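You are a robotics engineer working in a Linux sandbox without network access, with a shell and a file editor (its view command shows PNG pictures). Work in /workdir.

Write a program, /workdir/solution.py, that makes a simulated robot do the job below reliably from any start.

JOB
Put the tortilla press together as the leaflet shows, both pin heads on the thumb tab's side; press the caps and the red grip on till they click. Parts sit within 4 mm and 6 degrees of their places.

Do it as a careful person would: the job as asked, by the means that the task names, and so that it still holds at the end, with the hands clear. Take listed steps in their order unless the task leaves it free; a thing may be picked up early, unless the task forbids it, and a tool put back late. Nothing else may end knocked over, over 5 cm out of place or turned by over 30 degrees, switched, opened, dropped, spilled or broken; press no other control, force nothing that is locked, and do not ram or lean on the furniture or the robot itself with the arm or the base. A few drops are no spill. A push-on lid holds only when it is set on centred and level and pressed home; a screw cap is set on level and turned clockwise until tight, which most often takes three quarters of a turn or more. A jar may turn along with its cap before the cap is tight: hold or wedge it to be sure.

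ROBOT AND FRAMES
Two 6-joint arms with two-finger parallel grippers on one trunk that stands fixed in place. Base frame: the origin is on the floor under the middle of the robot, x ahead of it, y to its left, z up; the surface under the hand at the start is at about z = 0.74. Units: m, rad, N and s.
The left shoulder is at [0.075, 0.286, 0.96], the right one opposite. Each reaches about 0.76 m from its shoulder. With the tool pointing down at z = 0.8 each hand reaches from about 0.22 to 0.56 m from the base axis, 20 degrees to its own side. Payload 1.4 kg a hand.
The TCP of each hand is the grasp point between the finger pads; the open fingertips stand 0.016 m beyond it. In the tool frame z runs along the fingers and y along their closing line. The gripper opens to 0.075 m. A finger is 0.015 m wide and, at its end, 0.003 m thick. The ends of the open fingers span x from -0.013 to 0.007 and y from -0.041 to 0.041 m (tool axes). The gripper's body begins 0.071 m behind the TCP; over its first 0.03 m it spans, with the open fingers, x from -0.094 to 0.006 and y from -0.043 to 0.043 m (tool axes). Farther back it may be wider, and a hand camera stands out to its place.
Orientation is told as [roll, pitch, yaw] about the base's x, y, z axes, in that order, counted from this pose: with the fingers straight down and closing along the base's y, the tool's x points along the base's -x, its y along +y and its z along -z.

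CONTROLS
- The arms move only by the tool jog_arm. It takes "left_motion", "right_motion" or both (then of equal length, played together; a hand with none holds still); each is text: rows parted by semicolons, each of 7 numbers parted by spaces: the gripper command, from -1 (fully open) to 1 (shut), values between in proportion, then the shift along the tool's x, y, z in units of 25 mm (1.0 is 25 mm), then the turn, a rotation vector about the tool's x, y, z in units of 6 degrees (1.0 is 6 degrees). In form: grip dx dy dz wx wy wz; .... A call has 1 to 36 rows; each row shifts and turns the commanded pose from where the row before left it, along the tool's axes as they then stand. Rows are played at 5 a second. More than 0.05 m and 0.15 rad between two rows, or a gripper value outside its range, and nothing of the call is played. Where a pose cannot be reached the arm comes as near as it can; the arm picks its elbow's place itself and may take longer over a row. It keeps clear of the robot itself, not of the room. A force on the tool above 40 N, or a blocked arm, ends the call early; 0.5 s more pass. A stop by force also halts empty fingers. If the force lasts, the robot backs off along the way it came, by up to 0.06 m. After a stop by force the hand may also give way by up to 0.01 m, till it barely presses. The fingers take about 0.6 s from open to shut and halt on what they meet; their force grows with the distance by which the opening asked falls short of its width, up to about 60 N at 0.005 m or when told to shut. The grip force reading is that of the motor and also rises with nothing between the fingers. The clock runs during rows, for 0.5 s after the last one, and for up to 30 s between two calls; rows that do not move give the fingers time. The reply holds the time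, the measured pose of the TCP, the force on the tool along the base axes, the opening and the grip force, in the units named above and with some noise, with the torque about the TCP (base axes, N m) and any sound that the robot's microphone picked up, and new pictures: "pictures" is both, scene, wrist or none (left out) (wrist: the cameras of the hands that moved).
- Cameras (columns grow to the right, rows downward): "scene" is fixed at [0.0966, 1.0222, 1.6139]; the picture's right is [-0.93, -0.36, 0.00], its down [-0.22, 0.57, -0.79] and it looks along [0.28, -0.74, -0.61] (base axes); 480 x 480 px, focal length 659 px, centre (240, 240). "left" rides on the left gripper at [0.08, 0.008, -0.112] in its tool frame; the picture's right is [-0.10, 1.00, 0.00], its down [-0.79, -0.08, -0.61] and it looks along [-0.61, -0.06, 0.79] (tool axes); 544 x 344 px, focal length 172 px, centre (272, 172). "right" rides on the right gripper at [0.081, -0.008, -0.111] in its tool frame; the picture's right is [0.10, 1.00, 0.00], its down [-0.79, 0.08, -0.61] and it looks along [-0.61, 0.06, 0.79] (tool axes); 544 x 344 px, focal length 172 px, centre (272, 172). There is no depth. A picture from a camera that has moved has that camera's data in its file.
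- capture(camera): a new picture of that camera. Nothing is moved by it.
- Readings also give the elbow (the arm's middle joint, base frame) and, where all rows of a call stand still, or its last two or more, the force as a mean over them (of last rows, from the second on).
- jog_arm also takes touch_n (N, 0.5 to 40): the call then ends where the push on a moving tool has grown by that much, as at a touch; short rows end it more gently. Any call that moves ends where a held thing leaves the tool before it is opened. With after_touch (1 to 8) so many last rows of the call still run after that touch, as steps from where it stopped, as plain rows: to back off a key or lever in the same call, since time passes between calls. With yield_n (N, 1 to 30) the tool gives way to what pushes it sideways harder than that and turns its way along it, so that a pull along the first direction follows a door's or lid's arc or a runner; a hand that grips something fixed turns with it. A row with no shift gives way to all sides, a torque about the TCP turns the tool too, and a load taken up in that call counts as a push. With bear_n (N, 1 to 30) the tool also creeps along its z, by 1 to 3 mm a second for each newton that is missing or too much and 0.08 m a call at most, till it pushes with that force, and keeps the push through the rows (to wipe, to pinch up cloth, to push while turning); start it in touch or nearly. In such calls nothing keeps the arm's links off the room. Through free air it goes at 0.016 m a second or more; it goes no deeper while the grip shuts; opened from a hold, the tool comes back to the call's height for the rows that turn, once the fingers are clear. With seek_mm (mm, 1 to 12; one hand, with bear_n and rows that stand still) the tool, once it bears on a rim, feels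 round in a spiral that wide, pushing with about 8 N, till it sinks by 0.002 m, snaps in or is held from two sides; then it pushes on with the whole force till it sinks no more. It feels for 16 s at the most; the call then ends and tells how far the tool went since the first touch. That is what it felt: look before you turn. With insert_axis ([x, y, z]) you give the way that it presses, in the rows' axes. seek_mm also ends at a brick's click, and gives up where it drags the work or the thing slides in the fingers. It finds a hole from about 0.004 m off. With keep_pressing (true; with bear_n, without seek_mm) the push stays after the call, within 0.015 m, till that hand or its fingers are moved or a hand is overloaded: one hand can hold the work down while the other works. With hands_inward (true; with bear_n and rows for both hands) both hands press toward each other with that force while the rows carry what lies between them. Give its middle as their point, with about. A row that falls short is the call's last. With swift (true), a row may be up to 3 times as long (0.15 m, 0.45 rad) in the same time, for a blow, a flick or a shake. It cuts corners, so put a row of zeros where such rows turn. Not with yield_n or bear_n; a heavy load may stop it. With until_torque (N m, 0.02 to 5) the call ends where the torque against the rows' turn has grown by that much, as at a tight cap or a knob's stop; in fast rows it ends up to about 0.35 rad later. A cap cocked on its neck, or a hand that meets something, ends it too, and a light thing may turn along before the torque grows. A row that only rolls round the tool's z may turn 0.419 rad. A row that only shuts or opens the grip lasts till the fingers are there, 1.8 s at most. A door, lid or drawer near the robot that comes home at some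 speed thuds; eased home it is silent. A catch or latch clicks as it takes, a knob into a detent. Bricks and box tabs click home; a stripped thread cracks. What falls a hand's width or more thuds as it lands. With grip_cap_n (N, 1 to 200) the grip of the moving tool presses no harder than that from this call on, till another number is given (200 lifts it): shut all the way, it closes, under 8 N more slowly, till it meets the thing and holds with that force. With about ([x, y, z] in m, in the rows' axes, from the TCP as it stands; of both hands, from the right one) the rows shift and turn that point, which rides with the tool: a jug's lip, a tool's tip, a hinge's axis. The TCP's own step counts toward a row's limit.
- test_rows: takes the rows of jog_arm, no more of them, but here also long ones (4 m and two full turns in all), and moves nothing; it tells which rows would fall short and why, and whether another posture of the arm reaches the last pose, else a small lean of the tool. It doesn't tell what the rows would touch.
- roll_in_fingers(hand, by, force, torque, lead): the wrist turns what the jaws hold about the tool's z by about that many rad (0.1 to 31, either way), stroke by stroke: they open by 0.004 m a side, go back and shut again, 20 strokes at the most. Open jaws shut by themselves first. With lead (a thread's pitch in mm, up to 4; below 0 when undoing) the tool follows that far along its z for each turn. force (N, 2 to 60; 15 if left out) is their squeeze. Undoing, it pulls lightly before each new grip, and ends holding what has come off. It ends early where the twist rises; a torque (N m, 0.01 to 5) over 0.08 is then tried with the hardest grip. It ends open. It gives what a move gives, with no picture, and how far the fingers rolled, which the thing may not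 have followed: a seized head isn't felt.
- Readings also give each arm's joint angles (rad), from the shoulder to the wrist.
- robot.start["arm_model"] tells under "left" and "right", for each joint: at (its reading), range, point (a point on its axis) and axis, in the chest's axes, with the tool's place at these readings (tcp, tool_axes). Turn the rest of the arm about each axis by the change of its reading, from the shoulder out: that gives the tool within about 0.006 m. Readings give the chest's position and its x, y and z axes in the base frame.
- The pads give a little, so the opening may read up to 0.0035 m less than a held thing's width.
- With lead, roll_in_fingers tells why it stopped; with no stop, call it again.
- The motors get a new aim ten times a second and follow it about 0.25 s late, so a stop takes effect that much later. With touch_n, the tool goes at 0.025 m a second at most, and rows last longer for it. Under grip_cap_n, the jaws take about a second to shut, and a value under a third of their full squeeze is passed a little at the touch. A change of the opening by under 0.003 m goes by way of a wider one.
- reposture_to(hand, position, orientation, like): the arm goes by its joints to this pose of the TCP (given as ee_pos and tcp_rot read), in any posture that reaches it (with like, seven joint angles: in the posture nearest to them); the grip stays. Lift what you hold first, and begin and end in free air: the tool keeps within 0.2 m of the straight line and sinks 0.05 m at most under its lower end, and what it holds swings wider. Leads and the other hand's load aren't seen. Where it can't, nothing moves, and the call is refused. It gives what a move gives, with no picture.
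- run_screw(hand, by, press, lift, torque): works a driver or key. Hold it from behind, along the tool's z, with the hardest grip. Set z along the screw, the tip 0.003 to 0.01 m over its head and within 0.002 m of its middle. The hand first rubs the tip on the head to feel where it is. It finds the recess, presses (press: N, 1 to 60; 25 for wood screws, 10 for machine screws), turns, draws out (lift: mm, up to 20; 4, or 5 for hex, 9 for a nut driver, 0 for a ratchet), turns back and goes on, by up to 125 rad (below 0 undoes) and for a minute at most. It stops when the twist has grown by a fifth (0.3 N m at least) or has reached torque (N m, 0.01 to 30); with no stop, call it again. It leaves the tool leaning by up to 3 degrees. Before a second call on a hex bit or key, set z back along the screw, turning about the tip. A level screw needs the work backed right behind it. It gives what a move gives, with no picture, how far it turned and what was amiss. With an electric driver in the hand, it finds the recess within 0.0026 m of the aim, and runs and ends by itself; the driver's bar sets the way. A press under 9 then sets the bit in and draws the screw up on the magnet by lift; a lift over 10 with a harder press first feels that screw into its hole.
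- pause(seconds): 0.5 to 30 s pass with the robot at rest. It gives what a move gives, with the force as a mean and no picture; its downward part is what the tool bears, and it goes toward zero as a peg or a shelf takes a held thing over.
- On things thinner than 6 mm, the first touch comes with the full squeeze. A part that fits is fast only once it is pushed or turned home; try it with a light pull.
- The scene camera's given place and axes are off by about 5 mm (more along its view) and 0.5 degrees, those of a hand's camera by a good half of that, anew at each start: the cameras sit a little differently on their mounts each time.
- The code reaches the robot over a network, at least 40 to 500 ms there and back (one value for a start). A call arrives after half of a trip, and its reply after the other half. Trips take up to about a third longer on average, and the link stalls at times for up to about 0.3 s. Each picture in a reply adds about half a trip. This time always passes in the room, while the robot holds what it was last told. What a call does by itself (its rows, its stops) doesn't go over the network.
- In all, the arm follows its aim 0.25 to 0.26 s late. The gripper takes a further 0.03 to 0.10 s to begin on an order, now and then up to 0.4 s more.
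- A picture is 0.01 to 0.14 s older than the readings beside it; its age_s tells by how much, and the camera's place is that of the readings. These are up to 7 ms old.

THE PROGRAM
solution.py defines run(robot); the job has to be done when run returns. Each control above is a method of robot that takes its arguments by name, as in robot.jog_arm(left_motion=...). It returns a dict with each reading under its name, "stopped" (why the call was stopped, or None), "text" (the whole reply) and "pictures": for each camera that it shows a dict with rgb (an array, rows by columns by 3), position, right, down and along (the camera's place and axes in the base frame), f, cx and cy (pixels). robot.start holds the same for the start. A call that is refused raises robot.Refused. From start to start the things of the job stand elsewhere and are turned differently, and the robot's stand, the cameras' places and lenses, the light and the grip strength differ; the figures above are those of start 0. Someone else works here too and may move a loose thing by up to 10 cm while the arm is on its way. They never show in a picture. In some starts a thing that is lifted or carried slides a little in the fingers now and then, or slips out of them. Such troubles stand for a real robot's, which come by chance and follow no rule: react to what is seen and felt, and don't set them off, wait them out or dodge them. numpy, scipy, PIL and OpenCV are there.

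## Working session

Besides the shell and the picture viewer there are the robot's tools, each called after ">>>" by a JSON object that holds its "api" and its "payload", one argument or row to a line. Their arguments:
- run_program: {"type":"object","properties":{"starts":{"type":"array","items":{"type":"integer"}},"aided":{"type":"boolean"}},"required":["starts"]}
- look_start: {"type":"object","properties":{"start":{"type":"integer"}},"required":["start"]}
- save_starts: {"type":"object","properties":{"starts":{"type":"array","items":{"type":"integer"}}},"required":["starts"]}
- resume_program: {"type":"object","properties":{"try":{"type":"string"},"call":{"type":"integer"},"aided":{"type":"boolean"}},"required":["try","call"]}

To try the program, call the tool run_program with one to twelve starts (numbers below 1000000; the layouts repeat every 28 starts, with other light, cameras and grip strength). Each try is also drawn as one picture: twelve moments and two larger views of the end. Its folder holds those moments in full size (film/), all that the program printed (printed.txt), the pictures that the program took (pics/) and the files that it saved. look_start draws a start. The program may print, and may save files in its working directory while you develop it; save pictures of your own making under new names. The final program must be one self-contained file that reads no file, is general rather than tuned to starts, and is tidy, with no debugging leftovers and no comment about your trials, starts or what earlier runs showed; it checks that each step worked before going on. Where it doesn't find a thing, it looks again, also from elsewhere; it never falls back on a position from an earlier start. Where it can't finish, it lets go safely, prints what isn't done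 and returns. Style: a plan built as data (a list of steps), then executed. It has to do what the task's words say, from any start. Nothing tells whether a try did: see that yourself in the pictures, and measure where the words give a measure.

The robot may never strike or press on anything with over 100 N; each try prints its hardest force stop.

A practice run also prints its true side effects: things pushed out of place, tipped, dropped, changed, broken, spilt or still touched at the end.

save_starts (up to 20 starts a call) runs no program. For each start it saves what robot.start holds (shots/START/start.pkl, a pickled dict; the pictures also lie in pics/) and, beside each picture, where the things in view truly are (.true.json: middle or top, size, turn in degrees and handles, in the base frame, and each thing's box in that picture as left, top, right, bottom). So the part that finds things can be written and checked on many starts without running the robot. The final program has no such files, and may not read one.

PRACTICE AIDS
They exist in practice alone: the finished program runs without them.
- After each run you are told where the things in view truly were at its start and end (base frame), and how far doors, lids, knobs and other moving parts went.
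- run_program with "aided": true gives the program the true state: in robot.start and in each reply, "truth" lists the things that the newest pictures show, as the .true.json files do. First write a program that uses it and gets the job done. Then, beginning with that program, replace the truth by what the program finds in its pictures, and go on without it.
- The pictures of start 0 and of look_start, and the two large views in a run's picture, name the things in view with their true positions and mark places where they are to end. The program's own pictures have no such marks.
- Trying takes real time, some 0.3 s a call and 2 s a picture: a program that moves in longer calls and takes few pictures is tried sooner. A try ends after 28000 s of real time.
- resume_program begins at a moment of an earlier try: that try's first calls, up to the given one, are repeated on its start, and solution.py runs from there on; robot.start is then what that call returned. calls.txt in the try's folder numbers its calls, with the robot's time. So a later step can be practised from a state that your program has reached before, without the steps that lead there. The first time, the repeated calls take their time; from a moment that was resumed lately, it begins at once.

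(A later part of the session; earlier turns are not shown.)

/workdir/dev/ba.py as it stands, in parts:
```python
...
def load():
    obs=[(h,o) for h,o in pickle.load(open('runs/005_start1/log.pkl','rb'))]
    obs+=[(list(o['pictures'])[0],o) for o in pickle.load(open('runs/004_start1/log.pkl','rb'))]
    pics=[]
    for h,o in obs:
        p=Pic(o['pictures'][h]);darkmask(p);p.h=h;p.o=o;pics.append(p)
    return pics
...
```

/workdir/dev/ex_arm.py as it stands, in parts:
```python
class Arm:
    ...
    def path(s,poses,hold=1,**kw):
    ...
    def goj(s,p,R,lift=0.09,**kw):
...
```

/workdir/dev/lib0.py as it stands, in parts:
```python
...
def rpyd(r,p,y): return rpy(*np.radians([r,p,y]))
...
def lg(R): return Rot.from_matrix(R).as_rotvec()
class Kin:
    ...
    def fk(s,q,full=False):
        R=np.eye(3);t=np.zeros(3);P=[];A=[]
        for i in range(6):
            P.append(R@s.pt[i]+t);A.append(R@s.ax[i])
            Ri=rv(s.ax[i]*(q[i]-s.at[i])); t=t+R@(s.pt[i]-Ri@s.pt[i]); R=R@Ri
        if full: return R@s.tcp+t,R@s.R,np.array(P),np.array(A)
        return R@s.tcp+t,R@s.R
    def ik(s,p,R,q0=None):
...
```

>>> {"api": "run_program", "payload": {
  "starts": [1]
}}

```text
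start 1: the program ran to its end; ended at 53 s after 39 calls; force stops 0; side effects: none; picture: runs/006_start1/film.png
truly, at the start (base frame, m): press base middle [0.503, 0.013, 0.775], turned -85.0 degrees; press lid middle [0.539, 0.321, 0.769], turned -87.0 degrees; press lever middle [0.536, 0.198, 0.767], turned -87.0 degrees; brass pin middle [0.45, -0.209, 0.757], turned -180.0 degrees; brass pin middle [0.505, -0.209, 0.757], turned -180.0 degrees; lever grip middle [0.612, -0.205, 0.759], turned -180.0 degrees; pin cap middle [0.559, -0.162, 0.757], turned 180.0 degrees; pin cap middle [0.559, -0.222, 0.757], turned 180.0 degrees; lid board middle [0.532, 0.283, 0.748], turned -87.0 degrees; pin board middle [0.525, -0.205, 0.746], turned -90.0 degrees
truly, at the end (base frame, m): press base middle [0.503, 0.013, 0.775], turned -85.0 degrees; press lid middle [0.539, 0.321, 0.769], turned -87.0 degrees; press lever middle [0.536, 0.198, 0.767], turned -87.0 degrees; brass pin middle [0.45, -0.209, 0.757], turned -180.0 degrees; brass pin middle [0.505, -0.209, 0.757], turned -180.0 degrees; lever grip middle [0.612, -0.205, 0.759], turned -180.0 degrees; pin cap middle [0.559, -0.162, 0.757], turned 180.0 degrees; pin cap middle [0.559, -0.222, 0.757], turned 180.0 degrees; pin board middle [0.525, -0.205, 0.746], turned -90.0 degrees; tortilla press leaflet middle [0.781, 0.108, 0.873], turned -89.0 degrees; lid board middle [0.532, 0.283, 0.748], turned -87.0 degrees
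```

```bash
cd /workdir; d=$(ls -d runs/* | tail -1); python3 -c "
import pickle,numpy as np
np.set_printoptions(linewidth=200,suppress=True,precision=1)
L=pickle.load(open('$d/log.pkl','rb'))
for c,m,o in L: print(o['time_s'],(c-L[0][0])*1000,(m-L[0][1])*1000,'lag',(c-m)*1000,o['right_ft_force'])
"
```

```text
8.4 [0. 0. 0. 0. 0. 0.] [0. 0. 0. 0. 0. 0.] lag [  5.5  22.2 -33.1  -1.7  -6.8 -10. ] [-7.5, -2.5, -0.9]
9.5 [3. 3. 3. 6. 6. 6.] [  1.7   4.5 -18.7   5.7   2.5   1.5] lag [  6.8  20.7 -11.3  -1.4  -3.3  -5.4] [-5.4, -2.6, 0.3]
10.6 [ 6.  6.  6. 12. 12. 12.] [  4.    8.6 -25.1   7.8   1.3  -0.1] lag [ 7.5 19.6 -2.   2.5  3.9  2.1] [-4.8, -1.7, -0.1]
11.7 [ 9.  9.  9. 18. 18. 18.] [  8.3   7.8 -22.1   4.6   5.1   3.2] lag [ 6.2 23.4 -2.  11.7  6.1  4.8] [-0.2, -0.6, 0.4]
13.0 [12. 12. 12. 24. 24. 24.] [ 10.9  15.6 -21.2  18.6  10.    6.2] lag [ 6.7 18.6  0.1  3.6  7.2  7.9] [-7.2, -2.7, -1.0]
14.2 [15. 15. 15. 30. 30. 30.] [ 12.9  15.9 -18.8  19.3  12.3  10.8] lag [ 7.6 21.3  0.7  8.9 10.9  9.3] [-2.9, -1.4, 0.0]
15.3 [18. 18. 18. 36. 36. 36.] [ 17.3  17.4 -10.9  22.6  19.5  16. ] lag [ 6.2 22.8 -4.2 11.6  9.7 10. ] [3.0, 0.3, 1.4]
16.6 [21. 21. 21. 42. 42. 42.] [ 18.9  26.9 -10.   40.7  25.2  19.5] lag [ 7.6 16.3 -2.1 -0.4 10.  12.5] [-8.5, -4.1, -0.1]
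17.7 [24. 24. 24. 48. 48. 48.] [21.1 26.6 -9.1 41.9 28.9 23. ] lag [ 8.5 19.6  0.   4.4 12.3 15. ] [-5.1, -2.9, -0.4]
18.9 [27. 27. 27. 54. 54. 54.] [ 24.7  28.7 -12.6  46.3  35.7  27.8] lag [ 7.8 20.5  6.5  6.  11.5 16.2] [-1.9, -1.7, 1.5]
20.0 [30. 30. 30. 60. 60. 60.] [ 27.2  27.8 -10.7  48.6  42.1  34.2] lag [ 8.4 24.4  7.6  9.7 11.  15.8] [-0.7, -1.2, 1.2]
21.1 [27. 27. 27. 54. 54. 54.] [26.9 26.9  3.7 47.  41.3 35.9] lag [ 5.6 22.3 -9.8  5.3  5.9  8.2] [-0.3, -0.7, 1.1]
22.3 [24. 24. 24. 48. 48. 48.] [25.9 27.2 -4.1 46.2 39.8 35.9] lag [ 3.6 19.  -5.   0.1  1.4  2.2] [-8.7, -3.2, -0.8]
23.5 [21. 21. 21. 42. 42. 42.] [25.1 28.1 -6.8 40.7 40.1 35. ] lag [ 1.4 15.1 -5.3 -0.4 -5.  -3. ] [2.0, 1.3, 0.2]
24.6 [18. 18. 18. 36. 36. 36.] [23.1 27.4 -5.6 38.5 39.1 33.4] lag [ 0.5 12.8 -9.5 -4.3 -9.9 -7.4] [-7.7, -3.8, -0.9]
25.8 [15. 15. 15. 30. 30. 30.] [ 22.2  27.  -15.1  37.3  36.   33.4] lag [ -1.6  10.2  -3.   -9.1 -12.8 -13.3] [-7.2, -2.4, -0.9]
26.9 [12. 12. 12. 24. 24. 24.] [ 20.1  27.5 -16.6  29.5  29.7  23.3] lag [ -2.6   6.7  -4.4  -7.2 -12.5  -9.3] [0.2, 0.7, 0.3]
28.0 [ 9.  9.  9. 18. 18. 18.] [ 18.6  28.9 -20.2  19.3  17.9  15.7] lag [-4.1  2.3 -3.8 -3.  -6.7 -7.7] [2.4, 2.5, 1.8]
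29.2 [ 6.  6.  6. 12. 12. 12.] [ 15.9  27.3 -17.9  16.4  13.   10.9] lag [-4.4  0.8 -9.2 -6.1 -7.8 -8.9] [1.2, 0.5, -0.4]
30.3 [3. 3. 3. 6. 6. 6.] [ 14.5  26.2 -18.3  13.6  11.6   7.1] lag [ -6.   -1.  -11.8  -9.4 -12.4 -11.1] [-5.2, -1.4, -1.0]
31.4 [0. 0. 0. 0. 0. 0.] [ 12.2  26.5 -21.1   2.    5.5   4.4] lag [ -6.7  -4.3 -12.   -3.8 -12.3 -14.4] [-0.3, 1.5, 0.5]
32.6 [-3. -3. -3. -6. -6. -6.] [  8.7  25.2 -23.6  -8.   -0.9  -1. ] lag [ -6.2  -6.  -12.5   0.3 -11.9 -15. ] [-1.6, -0.4, -0.9]
33.7 [ -6.  -6.  -6. -12. -12. -12.] [  7.   23.7 -27.4 -11.2  -4.1  -8.2] lag [ -7.4  -7.5 -11.6  -2.5 -14.7 -13.8] [-3.8, -1.0, -1.8]
34.8 [ -9.  -9.  -9. -18. -18. -18.] [  1.7  23.4 -29.6 -10.5 -15.2 -19.6] lag [ -5.2 -10.2 -12.5  -9.3  -9.6  -8.4] [-3.1, -0.2, -1.5]
36.0 [-12. -12. -12. -24. -24. -24.] [ -1.3  24.6 -32.5 -12.3 -21.7 -24.7] lag [ -5.2 -14.4 -12.5 -13.5  -9.1  -9.2] [-2.6, -0.9, -1.0]
37.1 [-15. -15. -15. -30. -30. -30.] [ -2.7  23.9 -33.2 -23.8 -22.6 -26.2] lag [ -6.7 -16.7 -14.8  -7.9 -14.2 -13.8] [1.2, 1.4, -1.6]
38.3 [-18. -18. -18. -36. -36. -36.] [ -5.7  20.9 -34.  -27.6 -29.9 -36.8] lag [ -6.8 -16.7 -17.1 -10.1 -13.   -9.2] [-1.2, -0.3, -2.4]
39.4 [-15. -15. -15. -30. -30. -30.] [ -6.6  24.  -41.3 -31.5 -32.5 -36.5] lag [ -2.9 -16.8  -6.8  -0.2  -4.3  -3.4] [6.0, 3.2, 0.6]
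40.6 [-12. -12. -12. -24. -24. -24.] [ -5.3  24.4 -40.4 -27.2 -31.9 -37.3] lag [ -1.2 -14.2  -4.7   1.4   1.1   3.4] [-4.2, -1.4, -1.7]
41.7 [ -9.  -9.  -9. -18. -18. -18.] [ -4.7  22.9 -36.5 -30.3 -32.5 -34.7] lag [ 1.2 -9.7 -5.5 10.6  7.6  6.8] [6.8, 3.2, 0.3]
42.8 [ -6.  -6.  -6. -12. -12. -12.] [ -3.8  22.7 -35.3 -17.6 -32.1 -36. ] lag [ 3.3 -6.5 -3.7  3.9 13.3 14.1] [-5.5, -1.6, -1.7]
43.9 [-3. -3. -3. -6. -6. -6.] [ -1.8  23.2 -36.8 -16.  -27.1 -28.2] lag [ 4.3 -4.   0.8  8.2 14.3 12.3] [-0.6, 0.0, -0.8]
45.0 [0. 0. 0. 0. 0. 0.] [  0.1  25.  -40.5 -13.3 -18.  -17.1] lag [ 5.5 -2.8  7.4 11.5 11.2  7.1] [3.3, 0.8, 0.4]
46.3 [3. 3. 3. 6. 6. 6.] [  0.4  25.6 -39.1  -6.5 -14.8 -15.1] lag [ 8.1 -0.4  9.1 10.8 14.  11.1] [2.9, 0.3, 0.3]
47.4 [ 6.  6.  6. 12. 12. 12.] [  3.5  24.7 -28.7  -3.2  -7.2  -9.2] lag [ 8.1  3.5  1.6 13.5 12.4 11.3] [-0.3, -0.6, -0.1]
49.4 [ 6.  6.  6. 12. 12. 12.] [  4.1  25.3 -29.7  -1.8  -5.3  -8. ] lag [ 7.4  2.9  2.6 12.1 10.4 10. ] [-1.0, -1.2, -0.6]
51.3 [ 6.  6.  6. 12. 12. 12.] [  4.4  24.8 -28.9  -2.3  -5.2  -7.8] lag [ 7.1  3.4  1.8 12.6 10.4  9.8] [-0.7, -0.2, 1.2]
53.2 [ 6.  6.  6. 12. 12. 12.] [  4.6  25.  -28.9  -1.9  -5.7  -9.6] lag [ 7.   3.2  1.9 12.1 10.9 11.6] [-0.5, -0.2, -0.5]
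```

```bash
cd /workdir; d=$(ls -d runs/* | tail -1); python3 -c "
import pickle,numpy as np,sys
sys.path.insert(0,'dev');from lib0 import *
np.set_printoptions(linewidth=200,suppress=True,precision=1)
L=pickle.load(open('$d/log.pkl','rb'));K=Kin(pickle.load(open('shots/1/start.pkl','rb')),'right');print(L[0][0].round(3).tolist())
for c,m,o in L: q=np.array(o['right_joint angles'])[K.idx];print((q-L[0][0])*1000,'cmd',(K.fk(c)[0]-K.fk(L[0][0])[0])*1000,'pos',(o['right_ee_pos']-K.fk(L[0][0])[0])*1000,'fk',(K.fk(q)[0]-o['right_ee_pos'])*1000)
"
```

```text
[0.38, 1.0, 0.819, 1.021, 1.25, -0.793]
[ -4.7 -19.5  28.6   5.4   8.    8.9] cmd [0. 0. 0.] pos [-4.6 -5.9  1.5] fk [-0.1  0.2 -0.3]
[ -4.7 -19.5  18.6   5.4   8.   10.9] cmd [-2.8 -0.3 -2.8] pos [-2.3 -4.4  4.4] fk [-0.2 -0.4 -0.2]
[ -0.7 -14.5  11.6   5.4   8.   10.9] cmd [-5.6 -0.6 -5.5] pos [-2.2 -2.9  4.1] fk [-0.1  0.5 -0.4]
[  2.3 -14.5   9.6   7.4  10.   10.9] cmd [-8.4 -0.9 -8.3] pos [-2.9 -1.3  3.7] fk [0.1 0.1 0.4]
[ 6.3 -7.5 13.6 19.4 17.  15.9] cmd [-11.3  -1.3 -10.9] pos [-7.3 -2.4 -1.2] fk [-0.3  0.4 -0. ]
[ 7.3 -5.5 13.6 21.4 19.  21.9] cmd [-14.1  -1.6 -13.6] pos [-8.5 -2.  -2.1] fk [-0.1  0.  -0.2]
[13.3 -3.5 21.6 23.4 28.  26.9] cmd [-16.9  -2.  -16.1] pos [-11.9  -2.   -5.4] fk [-0.   0.6 -0.5]
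[13.3  3.5 26.6 40.4 33.  28.9] cmd [-19.8  -2.4 -18.7] pos [-17.2  -4.2 -11. ] fk [-0.1 -0.3 -0.3]
[14.3  4.5 25.6 42.4 36.  33.9] cmd [-22.7  -2.9 -21.2] pos [-18.   -3.9 -11.2] fk [ 0.1 -0.6 -0.5]
[20.3  4.5 23.6 45.4 43.  38.9] cmd [-25.5  -3.3 -23.6] pos [-18.9  -3.3 -11.5] fk [-0.2  0.5  0.2]
[21.3  6.5 23.6 49.4 49.  43.9] cmd [-28.4  -3.8 -26.1] pos [-20.1  -3.4 -11.7] fk [-0.1 -0.2 -0.8]
[21.3  6.5 33.6 49.4 49.  45.9] cmd [-25.5  -3.3 -23.6] pos [-23.1  -4.6 -15.1] fk [ 0.5  0.  -0.1]
[20.3  6.5 28.6 47.4 49.  45.9] cmd [-22.7  -2.9 -21.2] pos [-21.   -4.  -13.1] fk [ 0.2 -0.4 -0.7]
[20.3  6.5 25.6 44.4 47.  45.9] cmd [-19.8  -2.4 -18.7] pos [-19.   -3.7 -12.7] fk [-0.6  0.2 -0.2]
[18.3  4.5 28.6 38.4 47.  43.9] cmd [-16.9  -2.  -16.1] pos [-18.3  -4.4 -12.6] fk [0.1 0.3 0. ]
[16.3  4.5 20.6 38.4 43.  43.9] cmd [-14.1  -1.6 -13.6] pos [-15.8  -3.3  -9.7] fk [-0.4 -0.3 -0.6]
[14.3  6.5 16.6 30.4 38.  35.9] cmd [-11.3  -1.3 -10.9] pos [-13.3  -2.6  -9.2] fk [ 0.1 -0.3 -0.7]
[13.3  4.5 16.6 19.4 26.  24.9] cmd [-8.4 -0.9 -8.3] pos [-10.5  -0.4  -8.4] fk [-0.2 -0.2  0.1]
[11.3  4.5 16.6 16.4 21.  21.9] cmd [-5.6 -0.6 -5.5] pos [-9.8 -0.9 -8.1] fk [-0.   0.3 -0.1]
[ 9.3  3.5 16.6 14.4 19.  17.9] cmd [-2.8 -0.3 -2.8] pos [-8.6 -1.1 -7.3] fk [-0.2  0.  -0.2]
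[ 7.3  4.5 13.6  2.4 12.  14.9] cmd [0. 0. 0.] pos [-5.2  0.  -6.1] fk [-0.3  0.3 -0.5]
[ 2.3  1.5 13.6 -9.6  7.   8.9] cmd [2.8 0.3 2.8] pos [-1.7  0.4 -4.2] fk [ 0.2 -0.6 -0.3]
[ 2.3  1.5  4.6 -9.6  3.   3.9] cmd [5.5 0.5 5.7] pos [ 0.5  0.6 -2.1] fk [-0.   0.5  0.3]
[ -2.7   1.5   4.6  -9.6  -7.  -10.1] cmd [8.3 0.7 8.6] pos [ 1.7 -0.3 -1.1] fk [-0.2  0.3 -0.5]
[ -5.7   1.5   4.6 -13.6 -14.  -13.1] cmd [11.   0.9 11.6] pos [ 3.1 -0.5 -0.6] fk [-0.4  0.4 -0.6]
[ -7.7   1.5   2.6 -23.6 -16.  -17.1] cmd [13.8  1.1 14.6] pos [6.2 0.  0.5] fk [-0.4  0.2 -0.6]
[-11.7  -0.5  -2.4 -25.6 -23.  -27.1] cmd [16.5  1.3 17.6] pos [8.1 0.  2.7] fk [ 0.3 -0.2 -0. ]
[-11.7   1.5  -6.4 -32.6 -27.  -26.1] cmd [13.8  1.1 14.6] pos [10.3  0.8  3.5] fk [ 0.   0.5 -0.2]
[-11.7  -0.5  -2.4 -30.6 -25.  -26.1] cmd [11.   0.9 11.6] pos [8.9 0.9 2.8] fk [ 0.4 -0.3  0.2]
[ -9.7   1.5  -4.4 -27.6 -25.  -26.1] cmd [8.3 0.7 8.6] pos [8.6 1.3 2.6] fk [-0.1  0.1 -0.2]
[ -7.7  -0.5  -0.4 -16.6 -25.  -26.1] cmd [5.5 0.5 5.7] pos [5.4 0.5 1.7] fk [-0.5  0.7 -0. ]
[ -7.7   1.5  -2.4 -15.6 -21.  -19.1] cmd [2.8 0.3 2.8] pos [4.9 0.8 1.7] fk [ 0.  -0.1 -0.6]
[ -5.7   1.5  -4.4 -13.6 -13.   -8.1] cmd [0. 0. 0.] pos [4.7 0.5 1.5] fk [-0.1  0.1 -0.1]
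[-5.7  3.5 -4.4 -6.6 -9.  -6.1] cmd [-2.8 -0.3 -2.8] pos [ 2.9 -0.5  0.4] fk [ 0.1 -0.1 -0.4]
[-2.7  3.5  4.6 -1.6 -0.   0.9] cmd [-5.6 -0.6 -5.5] pos [-0.5 -1.3 -2.5] fk [ 0.  -0.4 -0.6]
[-0.7  3.5  4.6 -1.6 -0.   0.9] cmd [-5.6 -0.6 -5.5] pos [-0.7 -1.3 -2.6] fk [-0.2  0.6 -0.5]
[-0.7  3.5  4.6 -1.6 -0.   0.9] cmd [-5.6 -0.6 -5.5] pos [-0.8 -1.2 -2.6] fk [-0.1  0.5 -0.5]
[-0.7  3.5  4.6 -1.6  1.   0.9] cmd [-5.6 -0.6 -5.5] pos [-0.9 -1.1 -2.7] fk [ 0.1  0.2 -0.4]
```

```bash
cd /workdir; cat > dev/ex3.py <<'EOF'
def run(robot):
    a=Arm(robot,'right');K=Kin(robot.start,'right');log=[];rng=np.random.default_rng(0)
    a.goj([0.50,-0.08,0.86],rpyd(25,0,85),hold=3)
    p0,R=a.cp.copy(),a.cR.copy();q,_=K.ik(p0,R);d=np.array([7,20,9,10,11,11])*1e-3
    pats={'none':[],'fast':[(-1)**i*x for i,x in enumerate(np.linspace(1.8,.4,10))],'fast2':[(-1)**i*x for i,x in enumerate(np.linspace(1.3,.5,8))],'slow':[(-1)**(i//2)*x for i,x in enumerate(np.linspace(1.4,.4,14))]}
    for name,pat in pats.items():
        for i in range(10):
            p=p0+rng.uniform(-.004,.004,3);q,_=K.ik(p,R,q)
            o=a.path([K.fk(q+d*x) for x in [0]+pat+[0]],hold=1);log.append((name,q.copy(),a.p-p,lg(a.R@R.T),o))
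    pickle.dump(log,open('log.pkl','wb'))
EOF
cat dev/lib0.py dev/ex_arm.py dev/ex3.py | sed "s/^        print(s.h,'t'.*//" > solution.py
```

```text
(no output)
```

>>> {"api": "run_program", "payload": {
  "starts": [1]
}}

```text
start 1: the program ran to its end; ended at 126 s after 41 calls; force stops 0; side effects: none; picture: runs/007_start1/film.png
truly, at the start (base frame, m): press base middle [0.503, 0.013, 0.775], turned -85.0 degrees; press lid middle [0.539, 0.321, 0.769], turned -87.0 degrees; press lever middle [0.536, 0.198, 0.767], turned -87.0 degrees; brass pin middle [0.45, -0.209, 0.757], turned -180.0 degrees; brass pin middle [0.505, -0.209, 0.757], turned -180.0 degrees; lever grip middle [0.612, -0.205, 0.759], turned -180.0 degrees; pin cap middle [0.559, -0.162, 0.757], turned 180.0 degrees; pin cap middle [0.559, -0.222, 0.757], turned 180.0 degrees; lid board middle [0.532, 0.283, 0.748], turned -87.0 degrees; pin board middle [0.525, -0.205, 0.746], turned -90.0 degrees
truly, at the end (base frame, m): press base middle [0.503, 0.013, 0.775], turned -85.0 degrees; press lid middle [0.539, 0.321, 0.769], turned -87.0 degrees; press lever middle [0.536, 0.198, 0.767], turned -87.0 degrees; brass pin middle [0.45, -0.209, 0.757], turned -180.0 degrees; brass pin middle [0.505, -0.209, 0.757], turned -180.0 degrees; lever grip middle [0.612, -0.205, 0.759], turned -180.0 degrees; pin cap middle [0.559, -0.162, 0.757], turned 180.0 degrees; pin cap middle [0.559, -0.222, 0.757], turned 180.0 degrees; pin board middle [0.525, -0.205, 0.746], turned -90.0 degrees; tortilla press leaflet middle [0.781, 0.108, 0.873], turned -89.0 degrees; lid board middle [0.532, 0.283, 0.748], turned -87.0 degrees
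```

```bash
cd /workdir; d=$(ls -d runs/* | tail -1); python3 -c "
import pickle,numpy as np,sys
sys.path.insert(0,'dev');from lib0 import *
np.set_printoptions(linewidth=200,suppress=True,precision=2)
L=pickle.load(open('$d/log.pkl','rb'));K=Kin(pickle.load(open('shots/1/start.pkl','rb')),'right')
for n in ('none','fast','fast2','slow'):
    l=[x for x in L if x[0]==n];E=np.array([x[2] for x in l])*1000;A=np.degrees([x[3] for x in l]);Q=np.array([np.array(x[4]['right_joint angles'])[K.idx]-x[1] for x in l])*1000
    print(n,'pos',E.mean(0),E.std(0),'ang',A.mean(0),A.std(0),'q',Q.mean(0),Q.std(0),'F',np.mean([x[4]['right_ft_force'] for x in l],0),np.std([x[4]['right_ft_force'] for x in l],0))
L=[(x[1],x[4]) for x in L]+[(c,o) for c,m,o in pickle.load(open('runs/006_start1/log.pkl','rb'))]
lag=[];tau=[]
for c,o in L:
    q=np.array(o['right_joint angles'])[K.idx];a,R,P,A=K.fk(q,True);J=np.r_[np.cross(A,a-P).T,A.T];lag.append(c-q);tau.append(-J.T@np.r_[o['right_ft_force'],o['right_torque']])
lag=np.array(lag);tau=np.array(tau)
for j in range(6):
  for sl in (slice(0,40),slice(40,None)): b=np.polyfit(lag[sl,j],tau[sl,j],1);print(j,b,np.corrcoef(lag[sl,j],tau[sl,j])[0,1].round(2),end=' | ')
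  print()
"
```

```text
none pos [ 0.58 -2.36 -3.64] [3.01 2.88 8.92] ang [-0.38 -0.09 -0.53] [0.68 1.33 0.12] q [ -2.5  -14.27  44.93 -28.93   8.29   5.54] [ 2.91 38.96 55.84 35.16  0.55  4.21] F [ 0.54  0.11 -0.25] [4.02 1.93 0.81]
fast pos [ 0.98 -0.03 -3.12] [4.04 2.48 7.07] ang [-0.17 -0.21 -0.2 ] [0.69 1.29 0.15] q [  0.77  -8.37  30.34 -24.93   5.21   3.69] [ 2.75 19.61 38.11 25.31  0.64  3.53] F [-0.97 -0.59 -0.17] [2.29 1.17 0.81]
fast2 pos [ 3.21  0.84 -1.96] [4.38 2.69 7.09] ang [ 0.21 -0.74 -0.11] [0.73 1.39 0.12] q [ -0.12  -8.8   27.59 -31.68   3.31   1.26] [ 2.69 25.25 37.27 28.05  0.55  3.87] F [ 1.08  0.47 -0.33] [2.65 1.24 0.63]
slow pos [-0.77 -1.61 -5.41] [2.95 1.67 5.31] ang [-0.03  0.19 -0.16] [0.44 0.89 0.06] q [ -2.44 -26.98  77.12 -44.45  -0.95   0.08] [ 1.1  23.29 55.6  30.01  1.01  1.62] F [ 1.17  0.67 -0.34] [3.21 1.38 0.84]
0 [22.59  0.01] 0.27 | 0 [31.37 -0.14] 0.61 | 
1 [ 0.34 -0.04] 0.02 | 1 [ 6.99 -0.37] 0.11 | 
2 [1.49 0.14] 0.11 | 2 [54.65 -0.22] 0.35 | 
3 [-5.68  0.33] -0.21 | 3 [44.21 -0.61] 0.34 | 
4 [6.29 0.  ] 0.24 | 4 [-1.67  0.01] -0.21 | 
5 [17.55  0.07] 0.52 | 5 [ 6.73 -0.07] 0.49 | 
```

```bash
cd /workdir; sed -i 's/\[0.50,-0.08,0.86\],rpyd(25,0,85)/[0.48,-0.08,0.86],rpyd(0,-30,85)/' dev/ex3.py; cat dev/lib0.py dev/ex_arm.py dev/ex3.py | sed "s/^        print(s.h,'t'.*//" > solution.py
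cat > dev/an3.py <<'EOF'
import pickle,numpy as np,sys,glob
sys.path.insert(0,'dev');from lib0 import *
np.set_printoptions(linewidth=200,suppress=True,precision=2)
L=pickle.load(open(sorted(glob.glob('runs/*'))[-1]+'/log.pkl','rb'));K=Kin(pickle.load(open('shots/1/start.pkl','rb')),'right');print(L[0][1])
for n in dict.fromkeys(x[0] for x in L):
    l=[x for x in L if x[0]==n];E=np.array([x[2] for x in l])*1000;A=np.degrees([x[3] for x in l]);Q=np.array([np.array(x[4]['right_joint angles'])[K.idx]-x[1] for x in l])*1000
    print(n,'pos',E.mean(0),E.std(0),'ang',A.mean(0),A.std(0),'q',Q.mean(0),Q.std(0),'F',np.mean([x[4]['right_ft_force'] for x in l],0),np.std([x[4]['right_ft_force'] for x in l],0))
L=[(x[1],x[4]) for x in L]
lag=[];tau=[]
for c,o in L:
    q=np.array(o['right_joint angles'])[K.idx];a,R,P,A=K.fk(q,True);J=np.r_[np.cross(A,a-P).T,A.T];lag.append(c-q);tau.append(-J.T@np.r_[o['right_ft_force'],o['right_torque']])
lag=np.array(lag);tau=np.array(tau)
for j in range(6): b=np.polyfit(lag[:,j],tau[:,j],1);print(j,b,np.corrcoef(lag[:,j],tau[:,j])[0,1].round(2),end=' | ')
EOF
```

```text
(no output)
```

>>> {"api": "run_program", "payload": {
  "starts": [1]
}}

```text
start 1: the program crashed; ended at 20 s after 12 calls; force stops 0; side effects: none; picture: runs/008_start1/film.png
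truly, at the start (base frame, m): press base middle [0.503, 0.013, 0.775], turned -85.0 degrees; press lid middle [0.539, 0.321, 0.769], turned -87.0 degrees; press lever middle [0.536, 0.198, 0.767], turned -87.0 degrees; brass pin middle [0.45, -0.209, 0.757], turned -180.0 degrees; brass pin middle [0.505, -0.209, 0.757], turned -180.0 degrees; lever grip middle [0.612, -0.205, 0.759], turned -180.0 degrees; pin cap middle [0.559, -0.162, 0.757], turned 180.0 degrees; pin cap middle [0.559, -0.222, 0.757], turned 180.0 degrees; lid board middle [0.532, 0.283, 0.748], turned -87.0 degrees; pin board middle [0.525, -0.205, 0.746], turned -90.0 degrees
truly, at the end (base frame, m): press base middle [0.503, 0.013, 0.775], turned -85.0 degrees; press lid middle [0.539, 0.321, 0.769], turned -87.0 degrees; press lever middle [0.536, 0.198, 0.767], turned -87.0 degrees; brass pin middle [0.45, -0.209, 0.757], turned -180.0 degrees; brass pin middle [0.505, -0.209, 0.757], turned -180.0 degrees; lever grip middle [0.612, -0.205, 0.759], turned -180.0 degrees; pin cap middle [0.559, -0.162, 0.757], turned 180.0 degrees; pin cap middle [0.559, -0.222, 0.757], turned 180.0 degrees; pin board middle [0.525, -0.205, 0.746], turned -90.0 degrees; tortilla press leaflet middle [0.781, 0.108, 0.873], turned -89.0 degrees; lid board middle [0.532, 0.283, 0.748], turned -87.0 degrees
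Traceback (most recent call last):
  File "solution.py", line 80, in run
    o=a.path([K.fk(q+d*x) for x in [0]+pat+[0]],hold=1);log.append((name,q.copy(),a.p-p,lg(a.R@R.T),o))
  File "solution.py", line 59, in path
    o=s.r.jog_arm(**{s.h+'_motion':';'.join(' '.join('%.4f'%x for x in row) for row in rows[i:i+36])},**(kw if i+36>=len(rows) else {}))
Refused: row 3 steps farther than a row can; nothing moved
```

```bash
cd /workdir; python3 dev/an3.py
```

```text
Traceback (most recent call last):
  File "/workdir/dev/an3.py", line 4, in <module>
    L=pickle.load(open(sorted(glob.glob('runs/*'))[-1]+'/log.pkl','rb'));K=Kin(pickle.load(open('shots/1/start.pkl','rb')),'right');print(L[0][1])
                  ~~~~^^^^^^^^^^^^^^^^^^^^^^^^^^^^^^^^^^^^^^^^^^^^^^^^^
FileNotFoundError: [Errno 2] No such file or directory: 'runs/008_start1/log.pkl'
```

```bash
cd /workdir; sed -i 's/d=np.array(\[7,20,9,10,11,11\])/d=np.array([7,20,-9,-10,11,11])/' dev/ex3.py; cat dev/lib0.py dev/ex_arm.py dev/ex3.py | sed "s/^        print(s.h,'t'.*//" > solution.py
```

```text
(no output)
```

>>> {"api": "run_program", "payload": {
  "starts": [1]
}}

```text
start 1: the program ran to its end; ended at 124 s after 41 calls; force stops 0; side effects: none; picture: runs/009_start1/film.png
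truly, at the start (base frame, m): press base middle [0.503, 0.013, 0.775], turned -85.0 degrees; press lid middle [0.539, 0.321, 0.769], turned -87.0 degrees; press lever middle [0.536, 0.198, 0.767], turned -87.0 degrees; brass pin middle [0.45, -0.209, 0.757], turned -180.0 degrees; brass pin middle [0.505, -0.209, 0.757], turned -180.0 degrees; lever grip middle [0.612, -0.205, 0.759], turned -180.0 degrees; pin cap middle [0.559, -0.162, 0.757], turned 180.0 degrees; pin cap middle [0.559, -0.222, 0.757], turned 180.0 degrees; lid board middle [0.532, 0.283, 0.748], turned -87.0 degrees; pin board middle [0.525, -0.205, 0.746], turned -90.0 degrees
truly, at the end (base frame, m): press base middle [0.503, 0.013, 0.775], turned -85.0 degrees; press lid middle [0.539, 0.321, 0.769], turned -87.0 degrees; press lever middle [0.536, 0.198, 0.767], turned -87.0 degrees; brass pin middle [0.45, -0.209, 0.757], turned -180.0 degrees; brass pin middle [0.505, -0.209, 0.757], turned -180.0 degrees; lever grip middle [0.612, -0.205, 0.759], turned -180.0 degrees; pin cap middle [0.559, -0.162, 0.757], turned 180.0 degrees; pin cap middle [0.559, -0.222, 0.757], turned 180.0 degrees; pin board middle [0.525, -0.205, 0.746], turned -90.0 degrees; tortilla press leaflet middle [0.781, 0.108, 0.873], turned -89.0 degrees; lid board middle [0.532, 0.283, 0.748], turned -87.0 degrees
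```

```bash
cd /workdir; python3 dev/an3.py
```

```text
[ 0.39  0.7   1.39  0.8   1.11 -1.03]
none pos [-0.8  -3.2   1.02] [2.29 1.54 3.02] ang [-0.34 -0.05 -0.38] [0.12 0.29 0.15] q [-3.65 -9.21 11.06 -1.53  6.8   1.49] [ 3.24 11.33 15.01  9.23  1.57  5.27] F [-2.76 -1.2   0.08] [3.57 1.21 0.88]
fast pos [-0.16 -0.97 -1.28] [1.36 1.14 2.75] ang [-0.27  0.16 -0.17] [0.08 0.25 0.13] q [-0.71  1.98  1.61 -0.37  3.27  1.81] [2.42 6.9  6.6  3.44 1.94 3.65] F [0.59 0.56 0.05] [2.18 0.74 0.59]
fast2 pos [ 0.05 -0.59 -1.97] [1.26 0.94 2.36] ang [-0.22  0.15  0.04] [0.09 0.2  0.09] q [-0.22  4.88 -1.18  0.55  2.03 -2.46] [2.69 6.82 7.7  4.75 1.48 4.3 ] F [0.98 0.7  0.07] [2.54 0.81 0.74]
slow pos [-0.83 -0.42 -3.53] [1.09 1.04 1.71] ang [-0.12  0.47  0.04] [0.16 0.29 0.06] q [-0.7   8.39  0.52  0.05 -1.95 -1.  ] [1.21 4.69 4.52 3.78 1.27 1.97] F [-0.64  0.12 -0.36] [1.71 0.61 0.4 ]
0 [31.79 -0.15] 0.31 | 1 [-24.81  -0.1 ] -0.5 | 2 [86.69  0.12] 0.88 | 3 [-63.23  -0.09] -0.49 | 4 [0.68 0.01] 0.02 | 5 [15.42 -0.03] 0.51 | 
```

```bash
cd /workdir
cat > dev/fing2.py <<'EOF'
import sys,pickle; sys.path.insert(0,'dev')
from vis import *
np.set_printoptions(linewidth=200,suppress=True,precision=1)
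F=pickle.load(open('dev/fing.pkl','rb'))
from scipy.ndimage import map_coordinates,shift
for h in F:
    E,m,I=F[h]
    # align all pictures on the finger region, keep the mean shift at zero
    for side,box in ((-1,(140,140,250,235)),(1,(295,135,405,230))):
        x0,y0,x1,y1=box;dk=lambda a:np.clip((0.5-a)/0.25,0,1).astype(np.float32)
        ref=dk(m);W=[]
        for a in I:
            w=np.eye(2,3,dtype=np.float32);w[:,2]=x0,y0
            try: W.append((cv2.findTransformECC(ref[y0:y1,x0:x1],dk(a),w,cv2.MOTION_AFFINE)[1],a))
            except Exception: pass
        med=np.mean([w for w,a in W],0);al=np.median([cv2.warpAffine(a,w,(x1-x0,y1-y0),flags=cv2.INTER_LINEAR|cv2.WARP_INVERSE_MAP) for w,a in W],0)
        out=[];inn=[]
        for r in range(al.shape[0]):
            d=np.flatnonzero(al[r]<0.52)
            if len(d)<3 or d[0]==0 or d[-1]==al.shape[1]-1: continue
            a=d[0]-(0.52-al[r,d[0]])/(al[r,d[0]-1]-al[r,d[0]]);b=d[-1]+(0.52-al[r,d[-1]])/(al[r,d[-1]+1]-al[r,d[-1]])
            o,i=(a,b) if side<0 else (b,a)
            for u,L,k,v in ((o,out,0,0.005),(i,inn,1,side*0.0375)):
                px=med@[u,r,1];ray=E[:3,:3]@np.r_[(px-[271.5,171.5])/171.7,1];p=E[:3,3]+ray*(v-E[k,3])/ray[k];L.append(p*1000)
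        out=np.array(out)[::-1];inn=np.array(inn)[::-1];zs=np.array([14,10,5,0,-5,-10,-20,-30,-40,-45,-50,-55])
        print(h,side,len(W),'ztip',out[-1,2].round(1),out[0,2].round(),'outer dy',np.interp(zs,out[:,2],np.abs(out[:,1])-37.5),'\n      inner',inn[::-9][:,[0,2]].round(1).tolist())
EOF
python3 dev/fing2.py
```

```text
left -1 28 ztip 14.3 -60.0 outer dy [ 3.3  4.1 72.7 69.3 65.9 62.5 47.8 37.3 32.4 22.5 24.4 25.6] 
      inner [[4.1, 15.1], [-5.7, 15.1], [-18.4, 1.6], [-22.9, -5.3], [-27.3, -12.0], [-31.3, -18.6], [-35.5, -24.7], [-39.4, -30.7]]
left 1 28 ztip 15.0 -61.0 outer dy [ 3.6  4.4  5.6  6.6  7.5  8.2 11.9 16.  20.3 22.2 23.5 24. ] 
      inner [[6.8, 12.4], [-2.9, 14.0], [-9.9, 10.3], [-15.4, 4.5], [-19.3, -2.9], [-23.7, -9.2], [-26.4, -16.9], [-29.6, -23.5], [-32.3, -30.0]]
right -1 28 ztip 15.4 -64.0 outer dy [ 4.   4.7  5.6  6.5  7.4  8.6 12.7 16.9 21.2 23.2 24.4 24.6] 
      inner [[6.1, 14.1], [-2.4, 13.4], [-8.0, 7.9], [-13.4, 2.2], [-17.8, -4.5], [-21.9, -11.0], [-25.8, -17.4], [-29.4, -23.6], [-32.9, -29.6]]
right 1 28 ztip 16.8 -57.0 outer dy [ 4.   4.8  5.7  6.6  7.6  8.8 13.3 17.5 21.3 23.4 25.4 26.5] 
      inner [[7.1, 12.9], [-3.1, 13.7], [-9.0, 7.8], [-14.7, 2.0], [-19.4, -4.7], [-23.9, -11.2], [-28.1, -17.7], [-32.5, -23.6], [-36.5, -29.7]]
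```

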